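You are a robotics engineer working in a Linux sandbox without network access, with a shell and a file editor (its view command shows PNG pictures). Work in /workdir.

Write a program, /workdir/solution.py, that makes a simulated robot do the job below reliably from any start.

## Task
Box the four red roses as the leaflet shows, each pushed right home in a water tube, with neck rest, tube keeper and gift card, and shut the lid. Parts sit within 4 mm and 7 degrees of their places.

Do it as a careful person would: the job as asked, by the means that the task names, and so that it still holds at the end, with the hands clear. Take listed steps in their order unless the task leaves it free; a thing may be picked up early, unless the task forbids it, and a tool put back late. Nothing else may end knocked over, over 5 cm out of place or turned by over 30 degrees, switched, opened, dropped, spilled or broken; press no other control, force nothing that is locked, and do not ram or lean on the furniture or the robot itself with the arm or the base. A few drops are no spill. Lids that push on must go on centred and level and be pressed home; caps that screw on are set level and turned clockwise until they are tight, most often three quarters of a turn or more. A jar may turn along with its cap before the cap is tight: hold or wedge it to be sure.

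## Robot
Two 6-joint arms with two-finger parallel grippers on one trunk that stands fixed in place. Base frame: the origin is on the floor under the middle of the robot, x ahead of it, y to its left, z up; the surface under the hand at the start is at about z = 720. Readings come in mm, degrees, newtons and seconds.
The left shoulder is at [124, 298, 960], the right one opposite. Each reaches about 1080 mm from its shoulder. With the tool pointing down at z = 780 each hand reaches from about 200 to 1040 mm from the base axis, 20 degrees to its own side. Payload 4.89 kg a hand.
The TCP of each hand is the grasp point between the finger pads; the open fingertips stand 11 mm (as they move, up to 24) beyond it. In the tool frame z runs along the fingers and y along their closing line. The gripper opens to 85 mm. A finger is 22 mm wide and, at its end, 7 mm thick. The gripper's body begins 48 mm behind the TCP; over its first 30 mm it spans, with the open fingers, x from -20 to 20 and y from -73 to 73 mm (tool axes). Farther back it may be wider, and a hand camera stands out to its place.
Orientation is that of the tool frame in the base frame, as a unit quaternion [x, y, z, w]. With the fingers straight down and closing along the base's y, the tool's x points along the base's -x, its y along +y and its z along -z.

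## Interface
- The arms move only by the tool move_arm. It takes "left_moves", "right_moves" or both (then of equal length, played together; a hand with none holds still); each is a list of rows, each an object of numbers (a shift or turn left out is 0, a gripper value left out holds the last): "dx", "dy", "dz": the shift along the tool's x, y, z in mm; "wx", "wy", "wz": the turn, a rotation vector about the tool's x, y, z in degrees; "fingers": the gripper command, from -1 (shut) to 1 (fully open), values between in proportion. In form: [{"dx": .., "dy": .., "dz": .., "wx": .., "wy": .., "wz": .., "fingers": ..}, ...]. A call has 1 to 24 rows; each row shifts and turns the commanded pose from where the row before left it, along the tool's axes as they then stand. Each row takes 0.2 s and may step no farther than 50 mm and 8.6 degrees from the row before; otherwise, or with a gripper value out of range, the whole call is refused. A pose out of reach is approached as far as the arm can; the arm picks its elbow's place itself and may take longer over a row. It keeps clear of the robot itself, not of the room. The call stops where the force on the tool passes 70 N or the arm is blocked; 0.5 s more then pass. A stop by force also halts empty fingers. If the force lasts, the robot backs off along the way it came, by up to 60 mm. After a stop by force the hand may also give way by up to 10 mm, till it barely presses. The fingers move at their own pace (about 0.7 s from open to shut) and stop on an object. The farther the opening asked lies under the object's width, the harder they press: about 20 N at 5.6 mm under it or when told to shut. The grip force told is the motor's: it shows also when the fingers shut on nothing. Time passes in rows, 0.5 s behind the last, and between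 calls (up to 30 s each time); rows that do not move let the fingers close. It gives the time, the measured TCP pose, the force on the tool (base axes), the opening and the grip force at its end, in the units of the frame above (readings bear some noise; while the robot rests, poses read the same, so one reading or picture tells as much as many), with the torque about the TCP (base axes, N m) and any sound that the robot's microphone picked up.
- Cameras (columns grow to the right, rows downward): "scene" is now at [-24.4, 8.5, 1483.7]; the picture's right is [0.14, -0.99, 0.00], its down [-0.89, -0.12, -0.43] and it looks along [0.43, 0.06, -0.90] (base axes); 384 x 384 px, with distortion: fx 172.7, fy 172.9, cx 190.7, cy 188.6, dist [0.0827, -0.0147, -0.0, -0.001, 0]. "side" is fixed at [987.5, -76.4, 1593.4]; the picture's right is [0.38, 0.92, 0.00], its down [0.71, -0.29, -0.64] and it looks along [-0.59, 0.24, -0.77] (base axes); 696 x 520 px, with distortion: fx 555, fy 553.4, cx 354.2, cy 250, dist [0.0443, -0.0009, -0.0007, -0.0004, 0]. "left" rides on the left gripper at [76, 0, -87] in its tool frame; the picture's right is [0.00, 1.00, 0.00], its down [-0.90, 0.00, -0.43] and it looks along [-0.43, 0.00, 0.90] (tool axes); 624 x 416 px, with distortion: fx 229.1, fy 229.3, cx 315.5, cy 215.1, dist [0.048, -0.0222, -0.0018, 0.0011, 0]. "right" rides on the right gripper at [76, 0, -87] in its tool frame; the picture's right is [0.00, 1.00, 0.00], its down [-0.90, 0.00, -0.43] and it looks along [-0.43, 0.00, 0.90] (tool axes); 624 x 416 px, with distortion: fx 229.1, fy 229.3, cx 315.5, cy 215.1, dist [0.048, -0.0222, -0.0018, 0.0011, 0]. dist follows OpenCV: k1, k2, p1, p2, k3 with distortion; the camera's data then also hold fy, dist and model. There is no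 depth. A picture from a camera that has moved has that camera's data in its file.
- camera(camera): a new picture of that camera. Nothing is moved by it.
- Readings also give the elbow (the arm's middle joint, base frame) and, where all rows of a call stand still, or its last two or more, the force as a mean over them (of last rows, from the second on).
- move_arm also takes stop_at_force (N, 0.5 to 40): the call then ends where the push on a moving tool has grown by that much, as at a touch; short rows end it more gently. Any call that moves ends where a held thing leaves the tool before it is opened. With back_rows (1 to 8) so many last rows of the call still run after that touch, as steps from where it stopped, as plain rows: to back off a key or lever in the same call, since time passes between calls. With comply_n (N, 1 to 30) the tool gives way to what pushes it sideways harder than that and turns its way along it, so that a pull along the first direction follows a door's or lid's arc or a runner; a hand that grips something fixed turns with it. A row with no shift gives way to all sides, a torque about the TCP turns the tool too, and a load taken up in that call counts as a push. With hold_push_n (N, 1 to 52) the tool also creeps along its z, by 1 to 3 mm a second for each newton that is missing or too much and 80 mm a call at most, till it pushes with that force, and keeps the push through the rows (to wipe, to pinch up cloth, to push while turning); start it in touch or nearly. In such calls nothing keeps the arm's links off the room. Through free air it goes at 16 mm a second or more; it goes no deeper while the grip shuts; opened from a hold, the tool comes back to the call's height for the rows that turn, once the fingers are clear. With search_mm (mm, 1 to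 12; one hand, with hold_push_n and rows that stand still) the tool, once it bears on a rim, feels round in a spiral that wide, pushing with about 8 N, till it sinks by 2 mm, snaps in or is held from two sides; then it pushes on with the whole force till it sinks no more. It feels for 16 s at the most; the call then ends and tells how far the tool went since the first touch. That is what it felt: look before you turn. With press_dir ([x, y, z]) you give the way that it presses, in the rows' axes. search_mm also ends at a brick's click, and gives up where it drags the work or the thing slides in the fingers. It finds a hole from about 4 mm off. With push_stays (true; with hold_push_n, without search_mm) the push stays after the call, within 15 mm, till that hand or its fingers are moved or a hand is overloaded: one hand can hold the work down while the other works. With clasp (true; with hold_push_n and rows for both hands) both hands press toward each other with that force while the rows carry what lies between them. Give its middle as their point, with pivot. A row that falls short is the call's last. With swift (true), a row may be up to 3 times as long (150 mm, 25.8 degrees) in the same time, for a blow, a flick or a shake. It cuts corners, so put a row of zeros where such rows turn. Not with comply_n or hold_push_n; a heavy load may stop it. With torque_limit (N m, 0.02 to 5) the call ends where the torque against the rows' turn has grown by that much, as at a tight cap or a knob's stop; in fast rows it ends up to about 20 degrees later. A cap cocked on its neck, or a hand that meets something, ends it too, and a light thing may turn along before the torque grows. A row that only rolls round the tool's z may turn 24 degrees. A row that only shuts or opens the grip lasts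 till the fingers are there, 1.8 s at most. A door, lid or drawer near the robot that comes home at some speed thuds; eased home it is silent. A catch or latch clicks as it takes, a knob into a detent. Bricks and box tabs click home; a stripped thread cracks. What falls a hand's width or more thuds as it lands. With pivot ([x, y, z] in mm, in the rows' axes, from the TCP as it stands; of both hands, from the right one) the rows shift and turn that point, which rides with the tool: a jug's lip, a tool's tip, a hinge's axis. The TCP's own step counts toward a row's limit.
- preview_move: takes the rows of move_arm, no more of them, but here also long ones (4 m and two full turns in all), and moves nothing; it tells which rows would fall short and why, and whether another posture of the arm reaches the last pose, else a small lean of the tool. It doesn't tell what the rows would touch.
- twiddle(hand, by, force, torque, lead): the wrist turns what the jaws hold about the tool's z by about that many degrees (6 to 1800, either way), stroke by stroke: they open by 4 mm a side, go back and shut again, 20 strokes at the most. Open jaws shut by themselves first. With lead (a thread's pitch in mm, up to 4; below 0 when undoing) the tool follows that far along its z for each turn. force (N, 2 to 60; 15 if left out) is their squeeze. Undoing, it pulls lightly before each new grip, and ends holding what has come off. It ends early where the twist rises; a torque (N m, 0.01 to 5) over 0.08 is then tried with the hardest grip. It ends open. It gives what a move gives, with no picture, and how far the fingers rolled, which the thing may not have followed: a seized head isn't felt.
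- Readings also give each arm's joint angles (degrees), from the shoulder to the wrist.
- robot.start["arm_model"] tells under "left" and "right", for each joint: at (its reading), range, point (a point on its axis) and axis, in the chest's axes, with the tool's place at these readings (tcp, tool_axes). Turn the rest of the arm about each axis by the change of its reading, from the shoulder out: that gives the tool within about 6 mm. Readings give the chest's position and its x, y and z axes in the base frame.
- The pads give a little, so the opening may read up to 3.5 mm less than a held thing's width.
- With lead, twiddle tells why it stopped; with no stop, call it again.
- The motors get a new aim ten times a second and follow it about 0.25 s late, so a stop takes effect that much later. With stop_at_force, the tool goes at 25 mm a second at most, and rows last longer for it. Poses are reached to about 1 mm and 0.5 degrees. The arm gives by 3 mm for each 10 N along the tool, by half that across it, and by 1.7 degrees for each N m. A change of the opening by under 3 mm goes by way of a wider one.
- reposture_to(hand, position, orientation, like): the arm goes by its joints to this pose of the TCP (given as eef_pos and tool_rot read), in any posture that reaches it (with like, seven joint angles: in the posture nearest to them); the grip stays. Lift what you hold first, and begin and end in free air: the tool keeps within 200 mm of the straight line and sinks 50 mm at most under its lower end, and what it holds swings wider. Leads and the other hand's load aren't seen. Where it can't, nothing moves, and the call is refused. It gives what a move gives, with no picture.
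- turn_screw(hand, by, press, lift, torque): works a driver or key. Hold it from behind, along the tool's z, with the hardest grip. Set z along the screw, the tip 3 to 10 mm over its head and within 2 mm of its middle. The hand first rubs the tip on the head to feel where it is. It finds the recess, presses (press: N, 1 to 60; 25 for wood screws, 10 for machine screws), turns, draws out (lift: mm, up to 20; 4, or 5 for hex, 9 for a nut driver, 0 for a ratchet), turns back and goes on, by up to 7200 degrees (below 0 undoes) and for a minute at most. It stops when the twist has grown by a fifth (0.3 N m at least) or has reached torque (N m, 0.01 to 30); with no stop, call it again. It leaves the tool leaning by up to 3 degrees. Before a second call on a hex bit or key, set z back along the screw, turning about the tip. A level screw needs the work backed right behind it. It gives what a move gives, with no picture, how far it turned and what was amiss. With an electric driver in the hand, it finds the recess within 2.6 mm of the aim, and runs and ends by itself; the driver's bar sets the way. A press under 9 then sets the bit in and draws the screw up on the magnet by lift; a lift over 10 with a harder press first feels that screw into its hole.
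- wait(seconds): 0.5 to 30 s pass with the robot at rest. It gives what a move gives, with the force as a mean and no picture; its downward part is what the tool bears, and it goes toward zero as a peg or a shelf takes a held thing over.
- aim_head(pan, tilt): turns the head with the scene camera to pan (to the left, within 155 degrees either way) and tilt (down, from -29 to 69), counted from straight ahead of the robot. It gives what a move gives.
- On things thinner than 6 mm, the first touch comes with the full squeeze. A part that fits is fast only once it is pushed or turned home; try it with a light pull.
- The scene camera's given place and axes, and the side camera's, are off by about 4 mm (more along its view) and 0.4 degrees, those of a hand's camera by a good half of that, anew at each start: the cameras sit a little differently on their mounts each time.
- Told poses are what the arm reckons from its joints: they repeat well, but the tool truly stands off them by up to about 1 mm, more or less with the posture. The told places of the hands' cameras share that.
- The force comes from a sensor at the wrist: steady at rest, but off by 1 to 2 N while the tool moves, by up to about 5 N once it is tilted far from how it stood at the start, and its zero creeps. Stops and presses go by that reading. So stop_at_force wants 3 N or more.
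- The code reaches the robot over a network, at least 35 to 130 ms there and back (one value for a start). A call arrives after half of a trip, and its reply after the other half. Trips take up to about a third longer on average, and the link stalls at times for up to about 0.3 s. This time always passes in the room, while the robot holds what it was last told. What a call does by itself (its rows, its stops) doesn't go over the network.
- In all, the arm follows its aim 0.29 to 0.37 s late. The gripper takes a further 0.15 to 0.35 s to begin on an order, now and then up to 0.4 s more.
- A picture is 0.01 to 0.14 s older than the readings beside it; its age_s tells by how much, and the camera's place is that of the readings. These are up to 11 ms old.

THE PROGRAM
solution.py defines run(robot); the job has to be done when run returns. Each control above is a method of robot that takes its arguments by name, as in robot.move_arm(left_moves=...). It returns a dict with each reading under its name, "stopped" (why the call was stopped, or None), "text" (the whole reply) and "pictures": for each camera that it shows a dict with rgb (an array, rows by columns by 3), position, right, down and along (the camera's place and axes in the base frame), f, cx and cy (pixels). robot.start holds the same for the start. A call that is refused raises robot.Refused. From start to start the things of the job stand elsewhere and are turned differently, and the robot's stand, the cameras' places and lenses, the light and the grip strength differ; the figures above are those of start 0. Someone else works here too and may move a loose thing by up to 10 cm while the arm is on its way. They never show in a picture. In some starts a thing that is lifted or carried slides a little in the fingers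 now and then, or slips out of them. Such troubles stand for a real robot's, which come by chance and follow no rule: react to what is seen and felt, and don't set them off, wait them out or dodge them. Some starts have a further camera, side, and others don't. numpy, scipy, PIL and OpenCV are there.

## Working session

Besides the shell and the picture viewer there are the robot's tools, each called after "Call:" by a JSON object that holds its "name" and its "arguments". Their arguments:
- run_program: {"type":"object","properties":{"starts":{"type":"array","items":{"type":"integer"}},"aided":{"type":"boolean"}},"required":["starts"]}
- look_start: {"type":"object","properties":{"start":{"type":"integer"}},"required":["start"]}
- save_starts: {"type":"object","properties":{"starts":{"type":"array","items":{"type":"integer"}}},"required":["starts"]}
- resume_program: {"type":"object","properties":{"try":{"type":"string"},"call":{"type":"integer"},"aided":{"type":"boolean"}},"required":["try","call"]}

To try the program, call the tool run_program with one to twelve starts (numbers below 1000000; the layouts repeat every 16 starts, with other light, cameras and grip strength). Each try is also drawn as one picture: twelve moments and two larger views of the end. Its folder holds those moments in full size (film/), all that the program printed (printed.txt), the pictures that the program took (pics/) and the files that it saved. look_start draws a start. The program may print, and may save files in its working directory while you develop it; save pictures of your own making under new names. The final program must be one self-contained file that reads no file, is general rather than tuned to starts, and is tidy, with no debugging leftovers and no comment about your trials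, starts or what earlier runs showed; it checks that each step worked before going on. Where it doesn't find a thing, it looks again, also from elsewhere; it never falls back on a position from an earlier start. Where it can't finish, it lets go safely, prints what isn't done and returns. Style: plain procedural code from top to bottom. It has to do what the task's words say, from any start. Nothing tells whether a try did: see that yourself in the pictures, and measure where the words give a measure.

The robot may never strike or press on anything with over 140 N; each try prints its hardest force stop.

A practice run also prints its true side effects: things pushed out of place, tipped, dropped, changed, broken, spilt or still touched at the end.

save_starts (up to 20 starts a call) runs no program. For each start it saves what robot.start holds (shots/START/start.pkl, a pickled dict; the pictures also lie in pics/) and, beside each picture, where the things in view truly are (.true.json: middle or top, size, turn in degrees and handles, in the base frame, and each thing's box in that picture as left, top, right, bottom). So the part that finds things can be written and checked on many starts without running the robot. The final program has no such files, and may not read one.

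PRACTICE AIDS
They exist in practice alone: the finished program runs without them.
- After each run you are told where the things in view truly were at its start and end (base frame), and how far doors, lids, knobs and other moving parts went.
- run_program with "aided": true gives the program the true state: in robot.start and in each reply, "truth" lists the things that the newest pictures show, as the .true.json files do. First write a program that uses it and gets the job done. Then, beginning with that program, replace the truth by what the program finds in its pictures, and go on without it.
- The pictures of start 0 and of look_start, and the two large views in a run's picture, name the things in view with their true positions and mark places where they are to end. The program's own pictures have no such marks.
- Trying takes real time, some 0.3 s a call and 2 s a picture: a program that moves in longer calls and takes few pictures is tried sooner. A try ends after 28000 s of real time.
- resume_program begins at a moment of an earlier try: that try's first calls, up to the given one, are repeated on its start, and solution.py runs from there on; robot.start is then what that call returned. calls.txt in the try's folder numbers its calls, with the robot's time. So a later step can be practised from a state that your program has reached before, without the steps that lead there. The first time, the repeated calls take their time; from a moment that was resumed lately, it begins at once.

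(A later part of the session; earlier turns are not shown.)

```bash
cd /workdir && cat mk.sh && wc -l src/*.py dev/wrap.py && cat dev/wrap.py && cat src/a_base.py
```

```text
#!/bin/sh
cd /workdir
cat src/[a-z]_*.py > solution.py
[ "$1" = final ] || cat dev/wrap.py $1 >> solution.py
python -m py_compile solution.py && (python -m pyflakes solution.py 2>/dev/null; wc -l solution.py)
   249 src/a_base.py
  1211 src/all.py
    88 src/b_box.py
   223 src/c_parts.py
   204 src/d_arm.py
   134 src/e_flat.py
   232 src/f_rose.py
    81 src/h_run.py
    50 dev/wrap.py
  2472 total


# ================================================================ DEV ONLY
import sys as _sys, pickle as _pk, time as _time, builtins as _b, traceback as _tb
_OUT = open('out.txt', 'w'); _N = [0]; _LOG = []
def _log(*a):
    _OUT.write('%6.1f ' % state['reply']['clock'] + ' '.join(str(x) for x in a) + '\n'); _OUT.flush()
def print(*a):
    _log('>>>', *a); _b.print('%.0f' % state['reply']['clock'], *a)
def _who(n=2):
    names = [f.name for f in _tb.extract_stack()[:-n]]
    names = names[len(names) - names[::-1].index('attempt'):] if 'attempt' in names else names[-3:]
    return '/'.join(x for x in names if x[0] not in '_<' and x not in ('look_from', 'look_around', 'fit_shape', 'travel', 'carry', 'box_part', 'box_rose'))
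def _r(x): return ' '.join('%.1f' % a for a in np.ravel(x))
def _bx(p): return _r(to_local(state['box'], p)) if 'box' in state else _r(p)
_look, _fit, _move, _call, _attempt, _grip = look, fit_edges, move, call, attempt, grip
def look(hand='right'):
    r = call('wait', seconds=0.5); c = state['robot'].camera(camera=hand); _N[0] += 1; v = make_view(c['pictures'][hand], r, hand)
    _LOG.append(('camera',) + _LOG[-1][1:5] + (c.get('truth'), None))
    pic = dict(c['pictures'][hand]); pic['rgb'] = cv2.imencode('.png', pic['rgb'])[1]
    _pk.dump(dict(pic=pic, truth=c.get('truth'), h=hand, r={k: x for k, x in r.items() if k not in ('pictures', 'truth')},
                  state={k: x for k, x in state.items() if k not in ('robot', 'reply')}), open('v%03d.pkl' % _N[0], 'wb'))
    _log('LOOK', _N[0], _who(), 'call', len(_LOG)); return v
def fit_edges(edges_of, pose_of, slack, reaches):
    p0 = pose_of(np.zeros(len(slack))); p, q = _fit(edges_of, pose_of, slack, reaches)
    if q > 0.3 or 'find_' not in _who(): _log('  fit', _who(), 'q=%.2f' % q, 'd', _r(to_local(p0, p[0])), 'a %.1f' % angle_between(p0[1], p[1]), '@', _r(p[0])); return p, q
def move(*poses, **kw):
    try:
        ok = _move(*poses, **kw)
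    except Setback:
        _log('  MOVE FAILED', _who(), _r(poses[-1][0]), 'at', _r(hand_pose(kw.get('hand', 'right'))[0]), state['reply']['stopped'], [l for l in state['reply']['text'].split('\n') if 'reach' in l]); raise
    if not ok: _log('  touch', _who(), 'left', _r(poses[-1][0] - hand_pose(kw.get('hand', 'right'))[0]), '' if 'as much as' in state['reply']['stopped'] else state['reply']['stopped'])
    return ok
def call(control, **kw):
    r = _call(control, **kw)
    _LOG.append((control, r['clock'], _who(), hand_pose(), r['right_finger_gap'], r.get('truth'), r['stopped']))
    for l in r['text'].split('\n'):
        if 'heard' in l: _log('  ', l, _who())
    return r
def attempt(name, *a):
    _log('=====', name); return _attempt(name, *a)
for _n in ('held_cut_end', 'lying_cut_end', 'tube_offset'):
    def _w(*a, _f=globals()[_n], _n=_n):
        x = _f(*a); _log('  ', _n, _r(x)); return x
    globals()[_n] = _w
_run = run
def run(robot):
    try: _run(robot)
    except Exception: _OUT.write(_tb.format_exc()); _OUT.flush(); raise
    finally: _pk.dump(_LOG, open('log.pkl', 'wb'))
"""Boxes four red roses: card, neck rest, roses in water tubes, tube keeper, lid.

Lengths are in mm and angles in degrees. A pose is a pair (position, rotation matrix).
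The box's frame has its origin on the table under its middle; u runs towards the
roses' heads, v towards the hinge, z up. The right hand does the work and sees
with its own camera.
"""
import cv2
import numpy as np
from scipy.ndimage import map_coordinates
from scipy.optimize import least_squares
from scipy.spatial import ConvexHull
from scipy.spatial.transform import Rotation

TABLE = 720.0
UP = np.array([0.0, 0.0, 1.0])
DOWN = np.diag([-1.0, 1.0, -1.0])
CAMERA = np.array([76.0, 0.0, -87.0])
FINGERTIP = 24.0

BOX_OUTER = (183.0, 84.0)
BOX_INNER = (180.0, 80.9)
BOX_FLOOR, BOX_RIM = 4.2, 64.0
LANES = (51.0, 17.0, -17.0, -51.0)
LONG, SHORT = 334.0, 264.0
ROSE_LENGTHS = (SHORT, LONG, SHORT, LONG)
HEAD_INSET, HEAD_RADIUS, STEM_RADIUS = 26.0, 23.0, 2.95
TUBE_MOUTH, TUBE_END = 64.5, -12.5
RACKED_MOUTH, LOOSE_MOUTH = TABLE + 85, TABLE + 77
GRIP_AT = 86.0

state = {}


# ---------------------------------------------------------------- geometry

def turn(vector):
    return Rotation.from_rotvec(vector, degrees=True).as_matrix()


def rx(angle):
    return turn([angle, 0, 0])


def ry(angle):
    return turn([0, angle, 0])


def rz(angle):
    return turn([0, 0, angle])


def unit(vector):
    return vector / np.linalg.norm(vector, axis=-1, keepdims=True)


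def distance(first, second):
    return np.linalg.norm(np.subtract(first, second), axis=-1)


def heading(vector):
    return np.degrees(np.arctan2(vector[1], vector[0]))


def angle_between(first, second):
    return np.degrees(Rotation.from_matrix(first.T @ second).magnitude())


def on_table(x, y, yaw):
    return np.array([x, y, TABLE]), rz(yaw)


def to_world(pose, points):
    return np.asarray(points, float) @ pose[1].T + pose[0]


def to_local(pose, points):
    return (np.asarray(points, float) - pose[0]) @ pose[1]


def compose(frame, pose):
    return to_world(frame, pose[0]), frame[1] @ pose[1]


def shifted(pose, shift):
    return pose[0] + shift, pose[1]


def inverse(pose):
    return -pose[0] @ pose[1], pose[1].T


def moved(pose, change, axes=np.eye(3)):
    """The pose shifted, and turned about its origin, by a six-vector along the given axes."""
    return pose[0] + axes @ change[:3], turn(axes @ change[3:]) @ pose[1]


# ---------------------------------------------------------------- pictures

def tool_pose(reply, hand):
    return (np.array(reply[hand + '_eef_pos'], float),
            Rotation.from_quat(reply[hand + '_tool_rot']).as_matrix())


def make_view(picture, reply, hand):
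    """A hand camera's picture in linear light, with the hand's pose and opening."""
    tool = tool_pose(reply, hand)
    if hand not in state['mount']:
        axes = Rotation.from_matrix(np.c_[picture['right'], picture['down'], picture['along']]).as_matrix()
        state['mount'][hand] = compose(inverse(tool), (picture['position'], axes))
    light = cv2.GaussianBlur((picture['rgb'].astype(np.float32) / 255) ** 2.2, (0, 0), 0.6)
    state['white'].setdefault(hand, np.full(3, np.percentile(light, 98)))
    return {'hand': hand, 'tool': tool, 'gap': reply[hand + '_finger_gap'], 'light': light,
            'focal': np.array([picture['f'], picture.get('fy', picture['f'])]),
            'centre': np.array([picture['cx'], picture['cy']]),
            'dist': np.array(picture.get('dist', np.zeros(5)), float)}


def camera_of(view):
    return compose(view['tool'], state['mount'][view['hand']])


def project(view, points):
    """Pixels of points; those behind the camera or far aside land outside the picture."""
    q = to_local(camera_of(view), points)
    depth = np.maximum(q[..., 2], np.hypot(q[..., 0], q[..., 1]) / 1.85 + 1e-6)
    x, y = q[..., 0] / depth, q[..., 1] / depth
    k1, k2, p1, p2, k3 = view['dist']
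    r = x * x + y * y
    scale = np.where(depth > q[..., 2], 9, 1 + r * (k1 + r * (k2 + r * k3)))
    return np.stack([x * scale + 2 * p1 * x * y + p2 * (r + 2 * x * x),
                     y * scale + 2 * p2 * x * y + p1 * (r + 2 * y * y)], -1) * view['focal'] + view['centre']


def at_height(view, pixels, z):
    """Where the rays through pixels come down to the height z."""
    (fx, fy), (cx, cy) = view['focal'], view['centre']
    flat = cv2.undistortPoints(np.asarray(pixels, float).reshape(-1, 1, 2),
                               np.array([[fx, 0, cx], [0, fy, cy], [0, 0, 1]]), view['dist'])[:, 0]
    eye, axes = camera_of(view)
    way = np.c_[flat, np.ones(len(flat))] @ axes.T
    return eye + way * ((z - eye[2]) / np.minimum(way[:, 2], -1e-3))[:, None]


def sample(image, pixels, order=1):
    return map_coordinates(image, [pixels[..., 1], pixels[..., 0]], order=order, mode='nearest')


def in_sight(view, points):
    """Whether points lie in the picture and not behind the hand's own fingers."""
    pixels = project(view, points)
    seen = ((pixels > 4) & (pixels < np.subtract(view['light'].shape[1::-1], 5))).all(-1)
    eye = state['mount'][view['hand']][0]
    way = to_local(view['tool'], points) - eye
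    half = view['gap'] / 2
    tip = FINGERTIP + 1 - 12 * (view['gap'] / 85) ** 2
    for x in (11, 0, -11):
        share = (x - eye[0]) / np.minimum(way[..., 0], -1e-3)
        y, z = np.abs(eye[1] + share * way[..., 1]), eye[2] + share * way[..., 2]
        finger = (z < tip) & (y > half - 2) & (y < half + 17 + 1.6 * np.maximum(0, tip - 24 - z))
        seen &= ~((share < 1) & (finger | (z < -48)))
    return seen


def cue(view, name):
    """A picture that is high where the named colour or quality shows."""
    light = view['light'] / state['white'][view['hand']]
    if name == 'bright':
        return light.mean(2)
    if name == 'warm':
        return 4 * (light[..., 0] - light[..., 2])
    if name not in view:
        red, green, blue = np.log(light + 0.006).transpose(2, 0, 1)
        rg, gb = red - green, green - blue
        view[name] = np.clip({
            'red': lambda: (rg - 0.5) / 1.2,
            'yellow': lambda: np.minimum((gb - rg) / 0.75, (rg + 0.1) / 0.25),
            'stem': lambda: np.minimum((gb - 0.26) / 0.7, (0.25 - rg) / 0.5),
            'tube': lambda: (0.05 - rg - 0.4 * gb) / 0.5,
            'white': lambda: np.minimum(1.15 - (np.abs(rg) + np.abs(gb)) / 0.4, (np.exp(green) - 0.08) / 0.25),
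            'ink': lambda: cv2.dilate(np.minimum((rg - gb - 0.05) / 0.2, cv2.morphologyEx(
                cue(view, 'white'), cv2.MORPH_CLOSE, np.ones((9, 9)))), np.ones((3, 5))),
        }[name](), 0, 1)
    return view[name]


def steepest(profiles, steps):
    """Where each profile rises most over 2 px, by how much, and whether that is short of its ends."""
    rise = profiles[:, 8:] - profiles[:, :-8]
    best = np.clip(rise.argmax(1), 1, rise.shape[1] - 2)
    before, peak, after = (rise[np.arange(len(rise)), best + k] for k in (-1, 0, 1))
    between = np.clip(0.125 * (before - after) / np.minimum(before - 2 * peak + after, -1e-9), -0.25, 0.25)
    return steps[best + 4] + between, peak, best == rise.argmax(1)


def find_edges(view, name, points, along, outward, reach):
    """Looks across model edges for the named cue's edge: a rise of light, or the end of a colour.

    Returns which points found one, the pixels found and the edges' normals in the picture."""
    pixels = project(view, points)
    normal = unit((project(view, points + along) - pixels)[:, ::-1] * [-1, 1] + 1e-9)
    normal *= np.sign(((project(view, points + outward) - pixels) * normal).sum(1))[:, None]
    steps = np.arange(-reach - 1, reach + 1.01, 0.25)
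    profiles = sample(cue(view, name), pixels[:, None] + normal[:, None] * steps[:, None], order=3)
    if name in ('bright', 'warm'):
        offset, rise, inner = steepest(profiles, steps)
        return inner & (rise > 0.04), pixels + normal * offset[:, None], normal
    offset, rise, inner = steepest(-profiles, steps)
    pixels = pixels + normal * offset[:, None]
    # A colour spreads towards the darker side, so the edge itself is then taken from the light.
    steps = np.arange(-3.25, 3.26, 0.25)
    across = pixels[:, None] + normal[:, None] * steps[:, None]
    light = np.stack([sample(view['light'][..., k], across, order=3) for k in range(3)], -1)
    offset, _, sharp = steepest((light * (light[:, -3:-2] - light[:, 2:3])).sum(-1), steps)
    return inner & (rise > 0.2), pixels + normal * (offset * sharp)[:, None], normal


def fit_edges(edges_of, pose_of, slack, reaches):
    """Finds the change, within about its slack, that lays model edges on those in the pictures.

    edges_of(pose) lists (view, cue name, held, points, along, outward): edges in the frame of
    the pose or, if held, of the tool. Returns the pose and the share of the edges in sight that agree."""
    slack = np.array(slack, float)
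    free = slack > 0
    change = np.zeros(len(slack))
    for reach in reaches:
        pose, matches, expected = pose_of(change), [], 0
        for view, name, held, points, along, outward in edges_of(pose):
            frame = view['tool'] if held else pose
            world = to_world(frame, points)
            seen = np.full(len(points), True) if held else in_sight(view, world)
            found, pixels, normal = find_edges(view, name, world, along @ frame[1].T, outward @ frame[1].T, reach)
            found &= seen
            expected += seen.sum()
            matches.append((view, held, points[found], pixels[found], normal[found]))

        def misses(values):
            change[free] = values
            trial = pose_of(change)
            across = [((project(view, to_world(view['tool'] if held else trial, points)) - pixels) * normal).sum(1)
                      for view, held, points, pixels, normal in matches]
            return np.concatenate(across)

        def costs(values):
            miss, scale = misses(values), reach / 5
            return np.r_[np.sign(miss) * scale * np.sqrt(np.log1p((miss / scale) ** 2)), values / slack[free]]

        rest = misses(least_squares(costs, change[free], x_scale=slack[free], xtol=1e-3, ftol=1e-4).x)
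    return pose_of(change), (np.abs(rest) < 1.5).sum() / max(expected, 20)
```

```bash
cd /workdir && cat src/b_box.py src/c_parts.py
```

```text
# ---------------------------------------------------------------- seeing the box

def through_opening(eye, points):
    """Whether points inside the box are in sight over its rim (all in the box's frame)."""
    share = (BOX_RIM - points[..., 2]) / (eye[..., 2] - points[..., 2])
    crossing = points + (eye - points) * share[..., None]
    return (np.abs(crossing[..., :2]) < np.subtract(BOX_INNER, 1)).all(-1)


def joined(edges):
    return [np.concatenate([np.broadcast_to(edge[k], np.shape(edge[0])) for edge in edges]) for k in range(3)]


def box_edges(view, box):
    """The dark walls' edges against the light floor, and the rim's against the warm table."""
    eye = to_local(box, camera_of(view)[0])
    floors, rims = [], []
    for axis, side in ((0, 1), (0, -1), (1, 1), (1, -1)):
        out, along = side * np.eye(3)[axis], np.eye(3)[1 - axis]
        run = np.arange(-BOX_INNER[1 - axis] + 4, BOX_INNER[1 - axis] - 3, 4.0)[:, None] * along
        floor = run + out * BOX_INNER[axis] + UP * BOX_FLOOR
        bare = (floor[:, 0] > 24) | ((np.abs(floor[:, 0] + 42) < 44) & (floor[:, 1] > 0))
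        floors.append((floor[bare & through_opening(eye, floor)], along, -out))
        rim = run + out * BOX_OUTER[axis] + UP * BOX_RIM
        rims.append((rim[np.full(len(rim), eye @ out < BOX_OUTER[axis] - 1 and out[1] < 1)], along, out))
    return [(view, 'bright', False, *joined(floors)), (view, 'warm', False, *joined(rims))]


def pad_edges(view):
    """The outline of the finger pads, at an opening of about 20 mm."""
    edges = []
    for side in (1, -1):
        corner = np.array([-9.8, side * (view['gap'] / 2 - 0.1), 21.9])
        edges += [(corner + np.linspace((2, 0, 0), (18, 0, 0), 7), (1, 0, 0), (0, -side, 1)),
                  (corner + np.linspace((0, 0, -3), (0, 0, -18), 7), (0, 0, 1), (-1, -side, 0)),
                  (corner + np.linspace((19.6, side * 1.5, 0), (19.6, side * 5, 0), 12), (0, 1, 0), (0, 0, 1))]
    return [(view, 'bright', True, *joined(edges))]


def fit_box(views, box, slack=10.0, reaches=(7, 4, 2.5)):
    return fit_edges(lambda pose: [edges for view in views for edges in box_edges(view, pose)],
                     lambda change: moved(box, change), [slack, slack, 0, 0, 0, slack / 2], reaches)


def fit_mount(views, box):
    """Finds how the camera sits on its hand, along with the box, from views with the hand turned apart."""
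    hand = views[0]['hand']
    mount = state['mount'][hand]

    def pose_of(change):
        state['mount'][hand] = moved(mount, change[6:])
        return moved(box, change[:6])

    return fit_edges(lambda pose: [edges for view in views for edges in box_edges(view, pose) + pad_edges(view)],
                     pose_of, [20, 20, 0, 0, 0, 10, 8, 8, 8, 1, 1, 1], (14, 9, 5, 3, 2))


def search_box(view, xs, ys, yaws):
    """The pose among those given where a light floor within dark walls best explains the picture."""
    level = np.log(np.clip(cv2.GaussianBlur(cue(view, 'bright'), (0, 0), 1.5), 0.03, 0.5))
    us, vs = np.arange(-160, 170, 25.0), np.arange(-60, 61, 30.0)
    walls = [(u, side * BOX_INNER[1], z) for u in us for side in (1, -1) for z in (15, 55)]
    walls += [(side * BOX_INNER[0], v, z) for v in vs for side in (1, -1) for z in (15, 35, 55)]
    floor = [(u, v, BOX_FLOOR) for u in np.r_[us, 170] for v in (-72, -34, 0, 34, 72)]
    points = np.array(walls + floor)
    dark = np.arange(len(points)) < len(walls)
    shifts = np.array([(x, y, 0) for x in xs for y in ys], float)
    best = (-np.inf, None)
    for yaw in yaws:
        box = on_table(0, 0, yaw)
        world = to_world(box, points) + shifts[:, None]
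        eyes = to_local(box, camera_of(view)[0] - shifts)[:, None]
        seen = in_sight(view, world) & (dark | through_opening(eyes, points))
        value = sample(level, project(view, world), order=0)
        light, shade = (((value * kind).sum(1) + 15 * doubt) / (kind.sum(1) + 15)
                        for kind, doubt in ((seen & ~dark, -3.5), (seen & dark, -0.7)))
        score = light - shade
        if score.max() > best[0]:
            best = (score.max(), on_table(*shifts[score.argmax(), :2], yaw))
    return best[1]


def balance_white(view, box):
    """Takes the box's light floor as white."""
    pixels = project(view, to_world(box, [(u, v, BOX_FLOOR) for u in range(30, 150, 10) for v in range(-40, 50, 10)]))
    state['white'][view['hand']] = np.median([sample(view['light'][..., k], pixels) for k in range(3)], 1)


# ---------------------------------------------------------------- seeing the parts

def make_shape(colour, pieces):
    """A shape of one colour from convex pieces: points on its edges, with the two faces at each."""
    points, along, faces, hulls = [], [], [], []
    for corners in pieces:
        hull = ConvexHull(corners)
        hulls.append(hull.equations)
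        for face, others in enumerate(hull.neighbors):
            for k, other in enumerate(others):
                normals = hull.equations[[face, other], :3]
                if other > face and normals[0] @ normals[1] < 0.9999:
                    a, b = hull.points[np.delete(hull.simplices[face], k)]
                    count = int(max(distance(a, b) / 3, min(distance(a, b), 4), 1))
                    points += [a + (b - a) * (n + 0.5) / count for n in range(count)]
                    along += [unit(b - a)] * count
                    faces += [normals] * count
    return {'colour': colour, 'points': np.array(points), 'along': np.array(along), 'faces': np.array(faces),
            'hulls': hulls}


def slab(outline, thickness):
    return [(x, y, z) for x, z in outline for y in (-thickness / 2, thickness / 2)]


def bar(left, right, bottom, top, thickness=6.0):
    return slab([(x, z) for x in (left, right) for z in (bottom, top)], thickness)


def rod(*rings):
    """A round piece along x, from rings (x, radius)."""
    return [(x, r * np.cos(a), r * np.sin(a)) for x, r in rings for a in np.arange(20) * np.pi / 10]


def teeth():
    """The stretches between the lanes, each with whether a lane bounds it on the left and right."""
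    ends = [-80.0, *sorted(LANES), 80.0]
    return [(a, b, a > -80, b < 80) for a, b in zip(ends, ends[1:])]


# A flat part's frame has its origin in its middle, x along it and z up; a card's print faces y.
CARD = {'name': 'gift card', 'length': 80.0, 'thickness': 2.0, 'height': 54.0, 'lean': 9.0,
        'place': (np.array([-42.7, -78.7, 31.2]), rz(0)), 'depth': 9.0, 'gap': 24.0, 'nearest': 205.0,
        **make_shape('white', [bar(-40, 40, -27, 27, 2.0)])}
NECK_REST = {'name': 'neck rest', 'length': 160.0, 'thickness': 6.0, 'height': 38.0, 'lean': 0.0,
             'place': (np.array([11.8, 0.0, 23.2]), rz(-90)), 'depth': 16.0, 'gap': 18.0, 'nearest': 212.0,
             **make_shape('yellow', [bar(-80, 80, -19, 4.5)] + [
                 slab([corner for z, inset in ((3, 3.6), (9, 3.6), (19, 10))
                       for corner in ((a + inset * left, z), (b - inset * right, z))], 6.0)
                 for a, b, left, right in teeth()])}
KEEPER = {'name': 'tube keeper', 'length': 160.0, 'thickness': 6.0, 'height': 54.0, 'lean': 0.0,
          'place': (np.array([-145.0, 0.0, 31.2]), rz(-90)), 'depth': 16.0, 'gap': 18.0, 'nearest': 212.0,
          **make_shape('red', [bar(-80, 80, 9.5, 27)] + [
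              bar(a + 9 * left, b - 9 * right, -27, 11) for a, b, left, right in teeth()])}
LID_TAB = make_shape('red', [bar(-15, 15, -1.5, 1.5, 17.0)])
# A rose's frame has its origin at the cut end and x towards the head; a tube's is that of the rose it holds.
STEM = make_shape('stem', [rod((0, STEM_RADIUS), (215, STEM_RADIUS))])
TUBE = make_shape('tube', [rod((TUBE_MOUTH - 13, 10.6), (TUBE_MOUTH - 1.2, 10.6), (TUBE_MOUTH, 9.4)),
                           rod((TUBE_END, 2), (TUBE_END + 2.5, 6), (TUBE_END + 8, 8.4), (TUBE_MOUTH - 12, 8.4))])


def outline_edges(view, shape, pose, keep):
    """The shape's silhouette in a view; keep(points) picks the stretches to use."""
    points, faces = shape['points'], shape['faces']
    eye = to_local(pose, camera_of(view)[0])
    sight = unit(points - eye)
    facing = np.einsum('ij,ikj->ik', sight, faces) < 0
    use = (facing[:, 0] != facing[:, 1]) & (True if keep is None else keep(points))
    points, along, sight = points[use], shape['along'][use], sight[use]
    outward = unit(np.cross(along, sight))
    outward *= np.sign((outward * faces[use].sum(1)).sum(1))[:, None]
    way = points + outward * 0.004 * distance(points, eye)[:, None] - eye
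    clear = np.full(len(points), True)
    for planes in shape['hulls']:
        rate = way @ planes[:, :3].T
        crossing = -(planes[:, :3] @ eye + planes[:, 3]) / (rate + 1e-12)
        clear &= np.where(rate < 0, crossing, -np.inf).max(1) > np.where(rate > 0, crossing, np.inf).min(1)
    return view, shape['colour'], False, points[clear], along[clear], outward[clear]


def fit_shape(views, shape, pose, slack, reaches=(8, 5, 3), axes=np.eye(3), keep=None):
    return fit_edges(lambda trial: [outline_edges(view, shape, trial, keep) for view in views],
                     lambda change: moved(pose, change, axes), slack, reaches)


def patches(view, colour, z, least, inside=False):
    """Patches of a colour on the work table, laid out at the height z, as (points, area), largest first."""
    count, labels = cv2.connectedComponents((cue(view, colour) > 0.5).astype(np.uint8))
    found = []
    for label in np.flatnonzero(np.bincount(labels.ravel())[1:] > 12) + 1:
        points = at_height(view, np.argwhere(labels == label)[:, ::-1], z)
        middle = points.mean(0)
        u, v, _ = to_local(state['box'], middle)
        area = cv2.contourArea(cv2.convexHull(points[:, :2].astype(np.float32)))
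        in_box = abs(u) < BOX_OUTER[0] and abs(v) < BOX_OUTER[1]
        if middle[0] > 140 and abs(u) < 520 and v < 170 and least < area < 30000 and (inside or not in_box):
            found.append((points, area))
    return sorted(found, key=lambda patch: -patch[1])


def long_axis(points):
    """Heading of a patch's long side, pointing to the robot's right."""
    way = np.linalg.eigh(np.cov(points[:, :2].T))[1][:, 1]
    return heading(way * -np.sign(way[1]))


def above_holder(part):
    """Picks the edges of a standing part that its holder leaves bare."""
    return lambda points: (points[:, 2] > 16 - part['height'] / 2) | (np.abs(points[:, 0]) > part['length'] * 0.4)


def find_standing(view, part):
    """A flat part that stands in its holder, as (pose, agreement)."""
    z = TABLE + 6 + part['height'] / 2
    best = (None, 0.0)
    for points, _ in patches(view, 'ink' if part is CARD else part['colour'], z + 4, part['length'] * 2)[:5]:
        for yaw in long_axis(points) + np.array([0, -12, 12]):
            guess = (np.r_[points[:, :2].mean(0), z], rz(yaw) @ rx(part['lean']))
            fit = fit_shape([view], part, guess, [20, 20, 0, 0, 0, 20], (10, 6, 4, 2.5), keep=above_holder(part))
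            best = max(best, fit, key=lambda result: result[1])
            if best[1] > 0.8:
                return best
    return best


def fit_rose(views, rose, slack, reaches=(6, 4, 2.5)):
    """Fits a rose's leafless stretches, or its tube, along its own axes and about its grip point."""
    def bare(points):
        start = TUBE_MOUTH + 2 if rose['tubed'] else -1
        return ((points[:, 0] > start) & (points[:, 0] < 96)) | ((points[:, 0] > 165) & (points[:, 0] < 212))

    def edges_of(pose):
        shapes = [(STEM, bare), (TUBE, None)][:1 + rose['tubed']]
        return [outline_edges(view, shape, pose, keep) for view in views for shape, keep in shapes]

    pose, agreement = fit_edges(edges_of, lambda change: moved_at_grip(rose['pose'], change), slack, reaches)
    return {**rose, 'pose': pose}, agreement


def moved_at_grip(pose, change):
    grip = (np.array([GRIP_AT, 0, 0]), np.eye(3))
    return compose(moved(compose(pose, grip), change, pose[1]), inverse(grip))


def lying_rose(tip, yaw, length):
    return np.r_[tip[:2], TABLE + 3], rz(yaw) @ ry(-np.degrees(20 / (length - HEAD_INSET)))


def along_stem(view, pose, xs, ys):
    """The light at the places xs along a stem, averaged over the places ys across it."""
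    pixels = project(view, to_world(pose, [[(x, y, 0) for y in ys] for x in xs]))
    return np.stack([sample(view['light'][..., k], pixels).mean(1) for k in range(3)], -1)


def lying_cut_end(view, pose):
    """The x at which a lying stem stops being greener than what is beside it."""
    xs = np.arange(30, -30, -0.25)
    stem, beside = (np.log(cv2.GaussianBlur(along_stem(view, pose, xs, ys), (1, 13), 2) + 0.001)
                    for ys in ((-1.5, 0, 1.5), (-8, -7, -6, 6, 7, 8)))
    return xs[np.cumsum(np.clip((stem - beside) @ (-1, 1, 0) / 0.45, 0, 1) - 0.5).argmax()]


def held_cut_end(view, pose):
    """The x of the first marked change of colour outwards along a held stem."""
    xs = np.arange(9, -15, -0.25)
    level = np.log(along_stem(view, pose, xs, (-1.2, 0, 1.2)) + 0.004)
    change = np.r_[distance(level[12:], level[:-12]), 9]
    first = np.argmax(change > 0.45)
    return xs[first + change[first:first + 12].argmax() + 6]


def find_roses(view):
    """Roses on the table, each as {'pose', 'length', 'tubed'}: red heads with a stem that leads away."""
    green = cv2.dilate(np.maximum(cue(view, 'stem'), cue(view, 'tube')), np.ones((2, 2)))
    ways = np.array([rz(yaw)[:, 0] for yaw in np.arange(-180, 180, 0.5)])
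    asides = np.arange(-8, 9, 2.0)[:, None, None] * np.cross(UP, ways)
    reach = np.arange(40, 300, 4.0)
    roses = []
    for points, area in patches(view, 'red', TABLE + HEAD_RADIUS, 700):
        count = max(1, round(area / 2400))
        flat = points[:, :2].astype(np.float32)
        for head in cv2.kmeans(flat, count, None, (cv2.TERM_CRITERIA_MAX_ITER, 20, 0), 3, cv2.KMEANS_PP_CENTERS)[2]:
            lines = (np.r_[head, TABLE + HEAD_RADIUS] + asides[:, :, None] - ways[:, None] * reach[:, None]
                     - UP * np.minimum(reach / 13.5, 20)[:, None])
            value = sample(green, project(view, lines), order=0)
            score = value[..., reach < 235].mean(-1)
            best = np.unravel_index(score.argmax(), score.shape)
            beyond = (reach > 258) & in_sight(view, lines[best])
            if score[best] < 0.4 or beyond.sum() < 4:
                continue
            length = LONG if value[best][beyond].mean() > 0.25 else SHORT
            tip = lines[best][0] - ways[best[1]] * (length - HEAD_INSET - reach[0])
            pose = lying_rose(tip, heading(ways[best[1]]), length)
            beside = to_world(pose, [(x, y, 6) for x in range(5, 60, 5) for y in (-5, 5)])
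            tubed = bool(sample(cue(view, 'tube'), project(view, beside)).mean() > 0.3)
            rose, agreement = fit_rose([view], {'pose': pose, 'length': length, 'tubed': tubed}, [6, 10, 0, 0, 0, 3])
            if agreement > 0.4 and all(distance(rose['pose'][0], other['pose'][0]) > 15 for other in roses):
                roses.append(rose)
    return roses


def standing_tube(mouth):
    return np.asarray(mouth, float) - UP * TUBE_MOUTH, ry(-90)


def tube_top(points):
    return points[:, 0] > TUBE_MOUTH - 40


def find_tubes(view):
    """Poses of the upright tubes in a view from above."""
    tubes, eye = [], camera_of(view)[0]
    for points, _ in patches(view, 'tube', RACKED_MOUTH - 2, 200):
        away = unit(points.mean(0) - eye)[:2] @ (points - eye)[:, :2].T
        for mouth in (points[away > away.max() - 21].mean(0), points.mean(0)):
            pose, agreement = fit_shape([view], TUBE, standing_tube(mouth), [10, 10, 0, 0, 0, 0], (6, 4, 2.5),
                                        keep=tube_top)
            if agreement > 0.5 and all(distance(pose[0], other[0]) > 15 for other in tubes):
                tubes.append(pose)
                break
    return tubes
```

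```bash
cd /workdir && cat src/d_arm.py src/e_flat.py
```

```text
# ---------------------------------------------------------------- moving

class Setback(Exception):
    """One go at a step has failed; the step may be begun again."""


def call(control, **arguments):
    state['reply'] = getattr(state['robot'], control)(**arguments)
    state['snapped'] |= 'heard: snap' in state['reply']['text']
    return state['reply']


def hand_pose(hand='right'):
    return tool_pose(state['reply'], hand)


def rows_along(poses, hand, step, swing):
    rows, (position, axes) = [], hand_pose(hand)
    for target, facing in poses:
        spin = Rotation.from_matrix(axes.T @ facing).as_rotvec(degrees=True)
        count = int(max(distance(position, target) / step, np.linalg.norm(spin) / swing)) + 1
        for k in range(count):
            shift = (target - position) @ axes @ turn(spin * k / count)
            rows.append(dict(zip(('dx', 'dy', 'dz', 'wx', 'wy', 'wz'), map(float, np.r_[shift, spin] / count))))
        position, axes = target, facing
    return rows


def play(rows, hand, **limits):
    """Plays rows and returns whether they ran to their end."""
    for first in range(0, len(rows), 24):
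        reply = call('move_arm', **{hand + '_moves': rows[first:first + 24]}, **limits)
        if hand in state['held'] and ('left the tool' in (reply['stopped'] or '') or reply[hand + '_finger_gap'] < 0.6):
            del state['held'][hand]
            raise Setback('it slipped out of the fingers')
        if reply['stopped'] or 'out of reach' in reply['text']:
            return False
    return True


def move(*poses, step=45.0, touch=None, hand='right'):
    """Moves along poses. With touch (N) it may end early at a touch; returns whether it went all the way."""
    play(rows_along(poses, hand, step, min(step, 8.0)), hand, **({'stop_at_force': touch} if touch else {}))
    if touch and state['reply']['stopped']:
        return False
    position, axes = hand_pose(hand)
    if distance(position, poses[-1][0]) > 8 or angle_between(axes, poses[-1][1]) > 4:
        raise Setback('the arm could not get there')
    return True


def settle(pose, hand='right'):
    """Trims the hand's pose until it reads as asked."""
    for _ in range(4):
        position, axes = hand_pose(hand)
        if distance(position, pose[0]) < 0.6 and angle_between(axes, pose[1]) < 0.4:
            return
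        play(rows_along([pose], hand, 45.0, 8.0) + [{}], hand)


def reachable(*poses, hand='right'):
    return 'every row is in reach' in state['robot'].preview_move(**{hand + '_moves': rows_along(poses, hand, 1e4, 360)})


def raised(pose, z):
    return np.r_[pose[0][:2], max(pose[0][2], z)], pose[1]


def way_to(pose, hand='right'):
    """The way to a pose above all that stands on the table; a wide turn goes through the forward heading."""
    start, end = raised(hand_pose(hand), TABLE + 180), raised(pose, TABLE + 180)
    middle = np.maximum((start[0] + end[0]) / 2, (330, -np.inf, 0)), DOWN
    return [start, middle, end, pose] if angle_between(start[1], end[1]) > 100 else [start, end, pose]


def travel(pose, hand='right'):
    move(*way_to(pose, hand), hand=hand)


def set_gap(gap, hand='right'):
    state['held'].pop(hand, None)
    if abs(state['reply'][hand + '_finger_gap'] - gap) > 1:
        play([{'fingers': gap / 42.5 - 1}], hand)


def grip(width, pose, hand='right'):
    """Shuts the fingers on the thing at a pose, and notes how it sits in them and where it came from."""
    play([{'fingers': -1.0}], hand)
    if abs(state['reply'][hand + '_finger_gap'] - width) > max(1.2, width / 10):
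        set_gap(min(width + 12, 85), hand)
        raise Setback('the fingers did not close on it')
    state['held'][hand] = {'grasp': compose(inverse(hand_pose(hand)), pose), 'width': width, 'trail': [hand_pose(hand)]}


def holding_at(pose, hand='right'):
    """The tool's pose that brings the held thing to a pose."""
    return compose(pose, inverse(state['held'][hand]['grasp']))


def held_pose(hand='right'):
    return compose(hand_pose(hand), state['held'][hand]['grasp'])


def carry(*poses, step=45.0, hand='right'):
    """Moves the held thing through free air, noting the way so that it can be brought back."""
    state['held'][hand]['trail'] += poses
    move(*poses, step=step, hand=hand)


def back_away(by, hand='right'):
    position, axes = hand_pose(hand)
    move((position - by * axes[:, 2], axes), step=15, hand=hand)


def put_back(hand):
    """Takes the held thing back along its way, and lets go of it where it was picked up."""
    held = state['held'][hand]
    source, *trail = held['trail']
    move(raised(hand_pose(hand), (trail or [source])[-1][0][2]), step=10, hand=hand)
    move(*trail[::-1], shifted(source, 15 * UP), hand=hand)
    settle(shifted(source, 15 * UP), hand)
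    move(source, step=3, touch=5, hand=hand)
    set_gap(min(held['width'] + 10, 85), hand)
    back_away(40, hand)


# ---------------------------------------------------------------- looking

def look(hand='right'):
    reply = call('wait', seconds=0.5)
    return make_view(state['robot'].camera(camera=hand)['pictures'][hand], reply, hand)


def viewpoint(eye, yaw=0.0, tilt=0.0):
    """The tool's pose that puts its camera at a point of the box's frame."""
    axes = rz(yaw) @ ry(tilt) @ DOWN
    return to_world(state['box'], eye) - axes @ CAMERA, axes


def look_from(pose):
    travel(pose)
    return look()


def look_around(places):
    """Yields views from those of the places (u, v, height, tilt) that the open hand can reach."""
    move(raised(hand_pose(), TABLE + 180))
    set_gap(85)
    for *eye, tilt in places:
        pose = viewpoint(eye, tilt=tilt)
        if reachable(*way_to(pose)):
            yield look_from(pose)


def find_box():
    """Finds the box from above, then measures it from three sides; the first time, the camera's mount too."""
    move(raised(hand_pose(), TABLE + 180))
    for place in ((450, -60, 1130), (420, 60, 1170), (500, -140, 1170)):
        set_gap(85)
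        view = look_from((np.array(place, float), ry(8) @ DOWN))
        guess = search_box(view, np.arange(280, 700, 12), np.arange(-220, 260, 12), np.arange(-120, -59, 7.5))
        state['box'], agreement = fit_box([view], guess)
        if agreement < 0.25:
            continue
        set_gap(20)
        sides = [look_from(viewpoint(eye, yaw))
                 for eye, yaw in (((-40, 0, 215), -90), ((60, -30, 250), 0), ((160, 0, 215), 90))]
        mount = state['mount']['right']
        if state['calibrated']:
            state['box'], agreement = fit_box(sides, state['box'])
        else:
            balance_white(sides[1], state['box'])
            state['box'], agreement = fit_mount(sides, state['box'])
        if agreement > 0.55:
            state.update(calibrated=True, box_moved=False)
            return
        state['mount']['right'] = mount
    raise Setback('the box is not in sight')


def box_stays(view):
    """Whether the box stands where it was last seen. A small shift is taken over."""
    box, agreement = fit_box([view], state['box'], 3, (5, 3, 2))
    ends = [(-150, 0, 0), (150, 0, 0)]
    shift = distance(to_world(box, ends), to_world(state['box'], ends)).max()
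    if agreement < 0.4 or shift > 8:
        state['box_moved'] = True
        raise Setback('the box has moved')
    if shift > 1.8:
        state['box'] = box
    return shift <= 1.8


def hover_over_box(pose_of):
    """Holds the hand at pose_of(), which depends on the box, and makes sure of the box from there."""
    for _ in range(3):
        move(pose_of())
        settle(pose_of())
        view = look()
        if box_stays(view):
            break
    return view


# ---------------------------------------------------------------- card, neck rest and keeper

FRONT_VIEWS = ((0, -20, 340, 30), (0, -70, 340, 30), (-130, -20, 360, 30), (130, -20, 360, 30),
               (0, -260, 380, 5), (-150, -150, 400, 20), (150, -150, 400, 20))


def find_part(part):
    for view in look_around(FRONT_VIEWS):
        pose, agreement = find_standing(view, part)
        if agreement > 0.6:
            return pose
    raise Setback('it is not in sight')


def upright(pose):
    return pose[0], rz(heading(pose[1][:, 0]))


def pinch_pose(part, pose):
    """The tool's pose for taking an upright part by the middle of its top edge."""
    return to_world(pose, (0, 0, part['height'] / 2 + FINGERTIP - part['depth'])), pose[1] @ rx(180)


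def pinch_standing(part, pose):
    """Looks at a part in its holder once more from close above, and shuts the fingers on it."""
    set_gap(part['gap'])
    travel(shifted(pinch_pose(part, upright(pose)), (8, 0, 52)))
    seen, agreement = fit_shape([look()], part, pose, [4, 4, 0, 0, 0, 4], (8, 5, 3, 2), keep=above_holder(part))
    along, across, _ = to_local(upright(pose), seen[0])
    if agreement < 0.5 or abs(along) > 5 or abs(across) > 8:
        raise Setback('it has moved')
    # Lengthwise the earlier view of its face is the better one. A leaning card comes upright over its foot.
    back = (part['height'] / 2 * np.sin(np.radians(part['lean'])) - 2) * (part['lean'] > 0)
    pose = upright((to_world(upright(pose), (0, across + back, 0)), seen[1]))
    tool = pinch_pose(part, pose)
    move(shifted(tool, 25 * UP))
    settle(shifted(tool, 25 * UP))
    if not move(tool, step=10, touch=6):
        raise Setback('the fingers met something')
    settle(tool)
    grip(part['thickness'], pose)


def draw_forward(part, pose, by):
    """Slides a part's holder away from the robot's stand, to make room for the hand."""
    if part is CARD:
        facing = upright(pose)[1] @ rz(90)
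        tool = np.r_[pose[0][:2], TABLE + 23] + 22.5 * facing[:, 0], facing @ ry(10) @ DOWN
        set_gap(74)
        travel(shifted(tool, -50 * tool[1][:, 2]))
        if not move(tool, step=10, touch=5):
            raise Setback('the fingers met something')
        grip(60, tool)
    else:
        pinch_standing(KEEPER, find_part(KEEPER))
    move(shifted(hand_pose(), (by, 0, 0)), step=4, touch=10)
    set_gap(74 if part is CARD else KEEPER['gap'])
    back_away(60)


def take_part(part):
    pose = find_part(part)
    if pose[0][0] < part['nearest'] - 4 and part is not KEEPER:
        draw_forward(part, pose, part['nearest'] - pose[0][0])
        pose = find_part(part)
    pinch_standing(part, pose)
    carry(shifted(hand_pose(), 25 * UP), step=8)
    carry(raised(shifted(hand_pose(), (10, 0, 0)), TABLE + 160))


def over_place(part, u=0.0, v=0.0, z=0.0, yaw=0.0):
    """The tool's pose that holds a part so far off its place in the box."""
    return holding_at(compose(state['box'], moved(part['place'], np.array([u, v, z, 0, 0, yaw]))))


def pocket_card():
    """Lowers the card's foot into its pocket, as far as the fingers can go over the wall."""
    carry(raised(over_place(CARD, v=3), TABLE + 160))
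    hover_over_box(lambda: over_place(CARD, v=3, z=68))
    move(over_place(CARD, v=3, z=45), step=5, touch=4)
    for u, v in ((0, 0), (-1.5, -0.5), (1.5, -0.5), (0, -1.5), (-3, -1), (3, -1)):
        move(over_place(CARD, u, v, 38))
        settle(over_place(CARD, u, v, 38))
        if move(over_place(CARD, u, v, 16), step=4, touch=4):
            return
    raise Setback('it does not go into its pocket')


def slot_plate(part):
    """Lowers a plate askew between the walls, squares it up there and pushes it down its slot."""
    carry(raised(over_place(part, v=-20, yaw=45), TABLE + 160))
    for u in (0, -2, 2, 0):
        hover_over_box(lambda: over_place(part, z=74))
        move(over_place(part, u, z=72, yaw=14))
        settle(over_place(part, u, z=72, yaw=14))
        move(over_place(part, u, z=56, yaw=14), step=4, touch=4)
        move(over_place(part, u, z=56), step=4, touch=6)
        settle(over_place(part, u, z=56))
        for _ in range(2):
            move(over_place(part, u, z=-5), step=5, touch=8)
            height = hand_pose()[0][2] - over_place(part)[0][2]
            if height < 3 or height > 38:
                break
        if height < 14:
            return
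    raise Setback('it does not go down its slot')


def inspect(u):
    set_gap(20)
    view = look_from(viewpoint((u - 40, 15, 210), -90))
    box_stays(view)
    return view


def is_seated(part, view):
    place = compose(state['box'], part['place'])
    keep = (lambda points: points[:, 2] > -2) if part is CARD else None
    pose, agreement = fit_shape([view], part, place, [2, 2, 4, 0, 4, 1], (8, 5, 3), place[1], keep)
    return agreement > 0.5 and distance(pose[0], place[0]) < 4 and angle_between(pose[1], place[1]) < 6


def box_part(part):
    take_part(part)
    if part is CARD:
        pocket_card()
    else:
        slot_plate(part)
    set_gap(part['thickness'] + 10)
    back_away(70)
    if not is_seated(part, inspect(part['place'][0][0])):
        raise Setback('it does not sit in its place')
```

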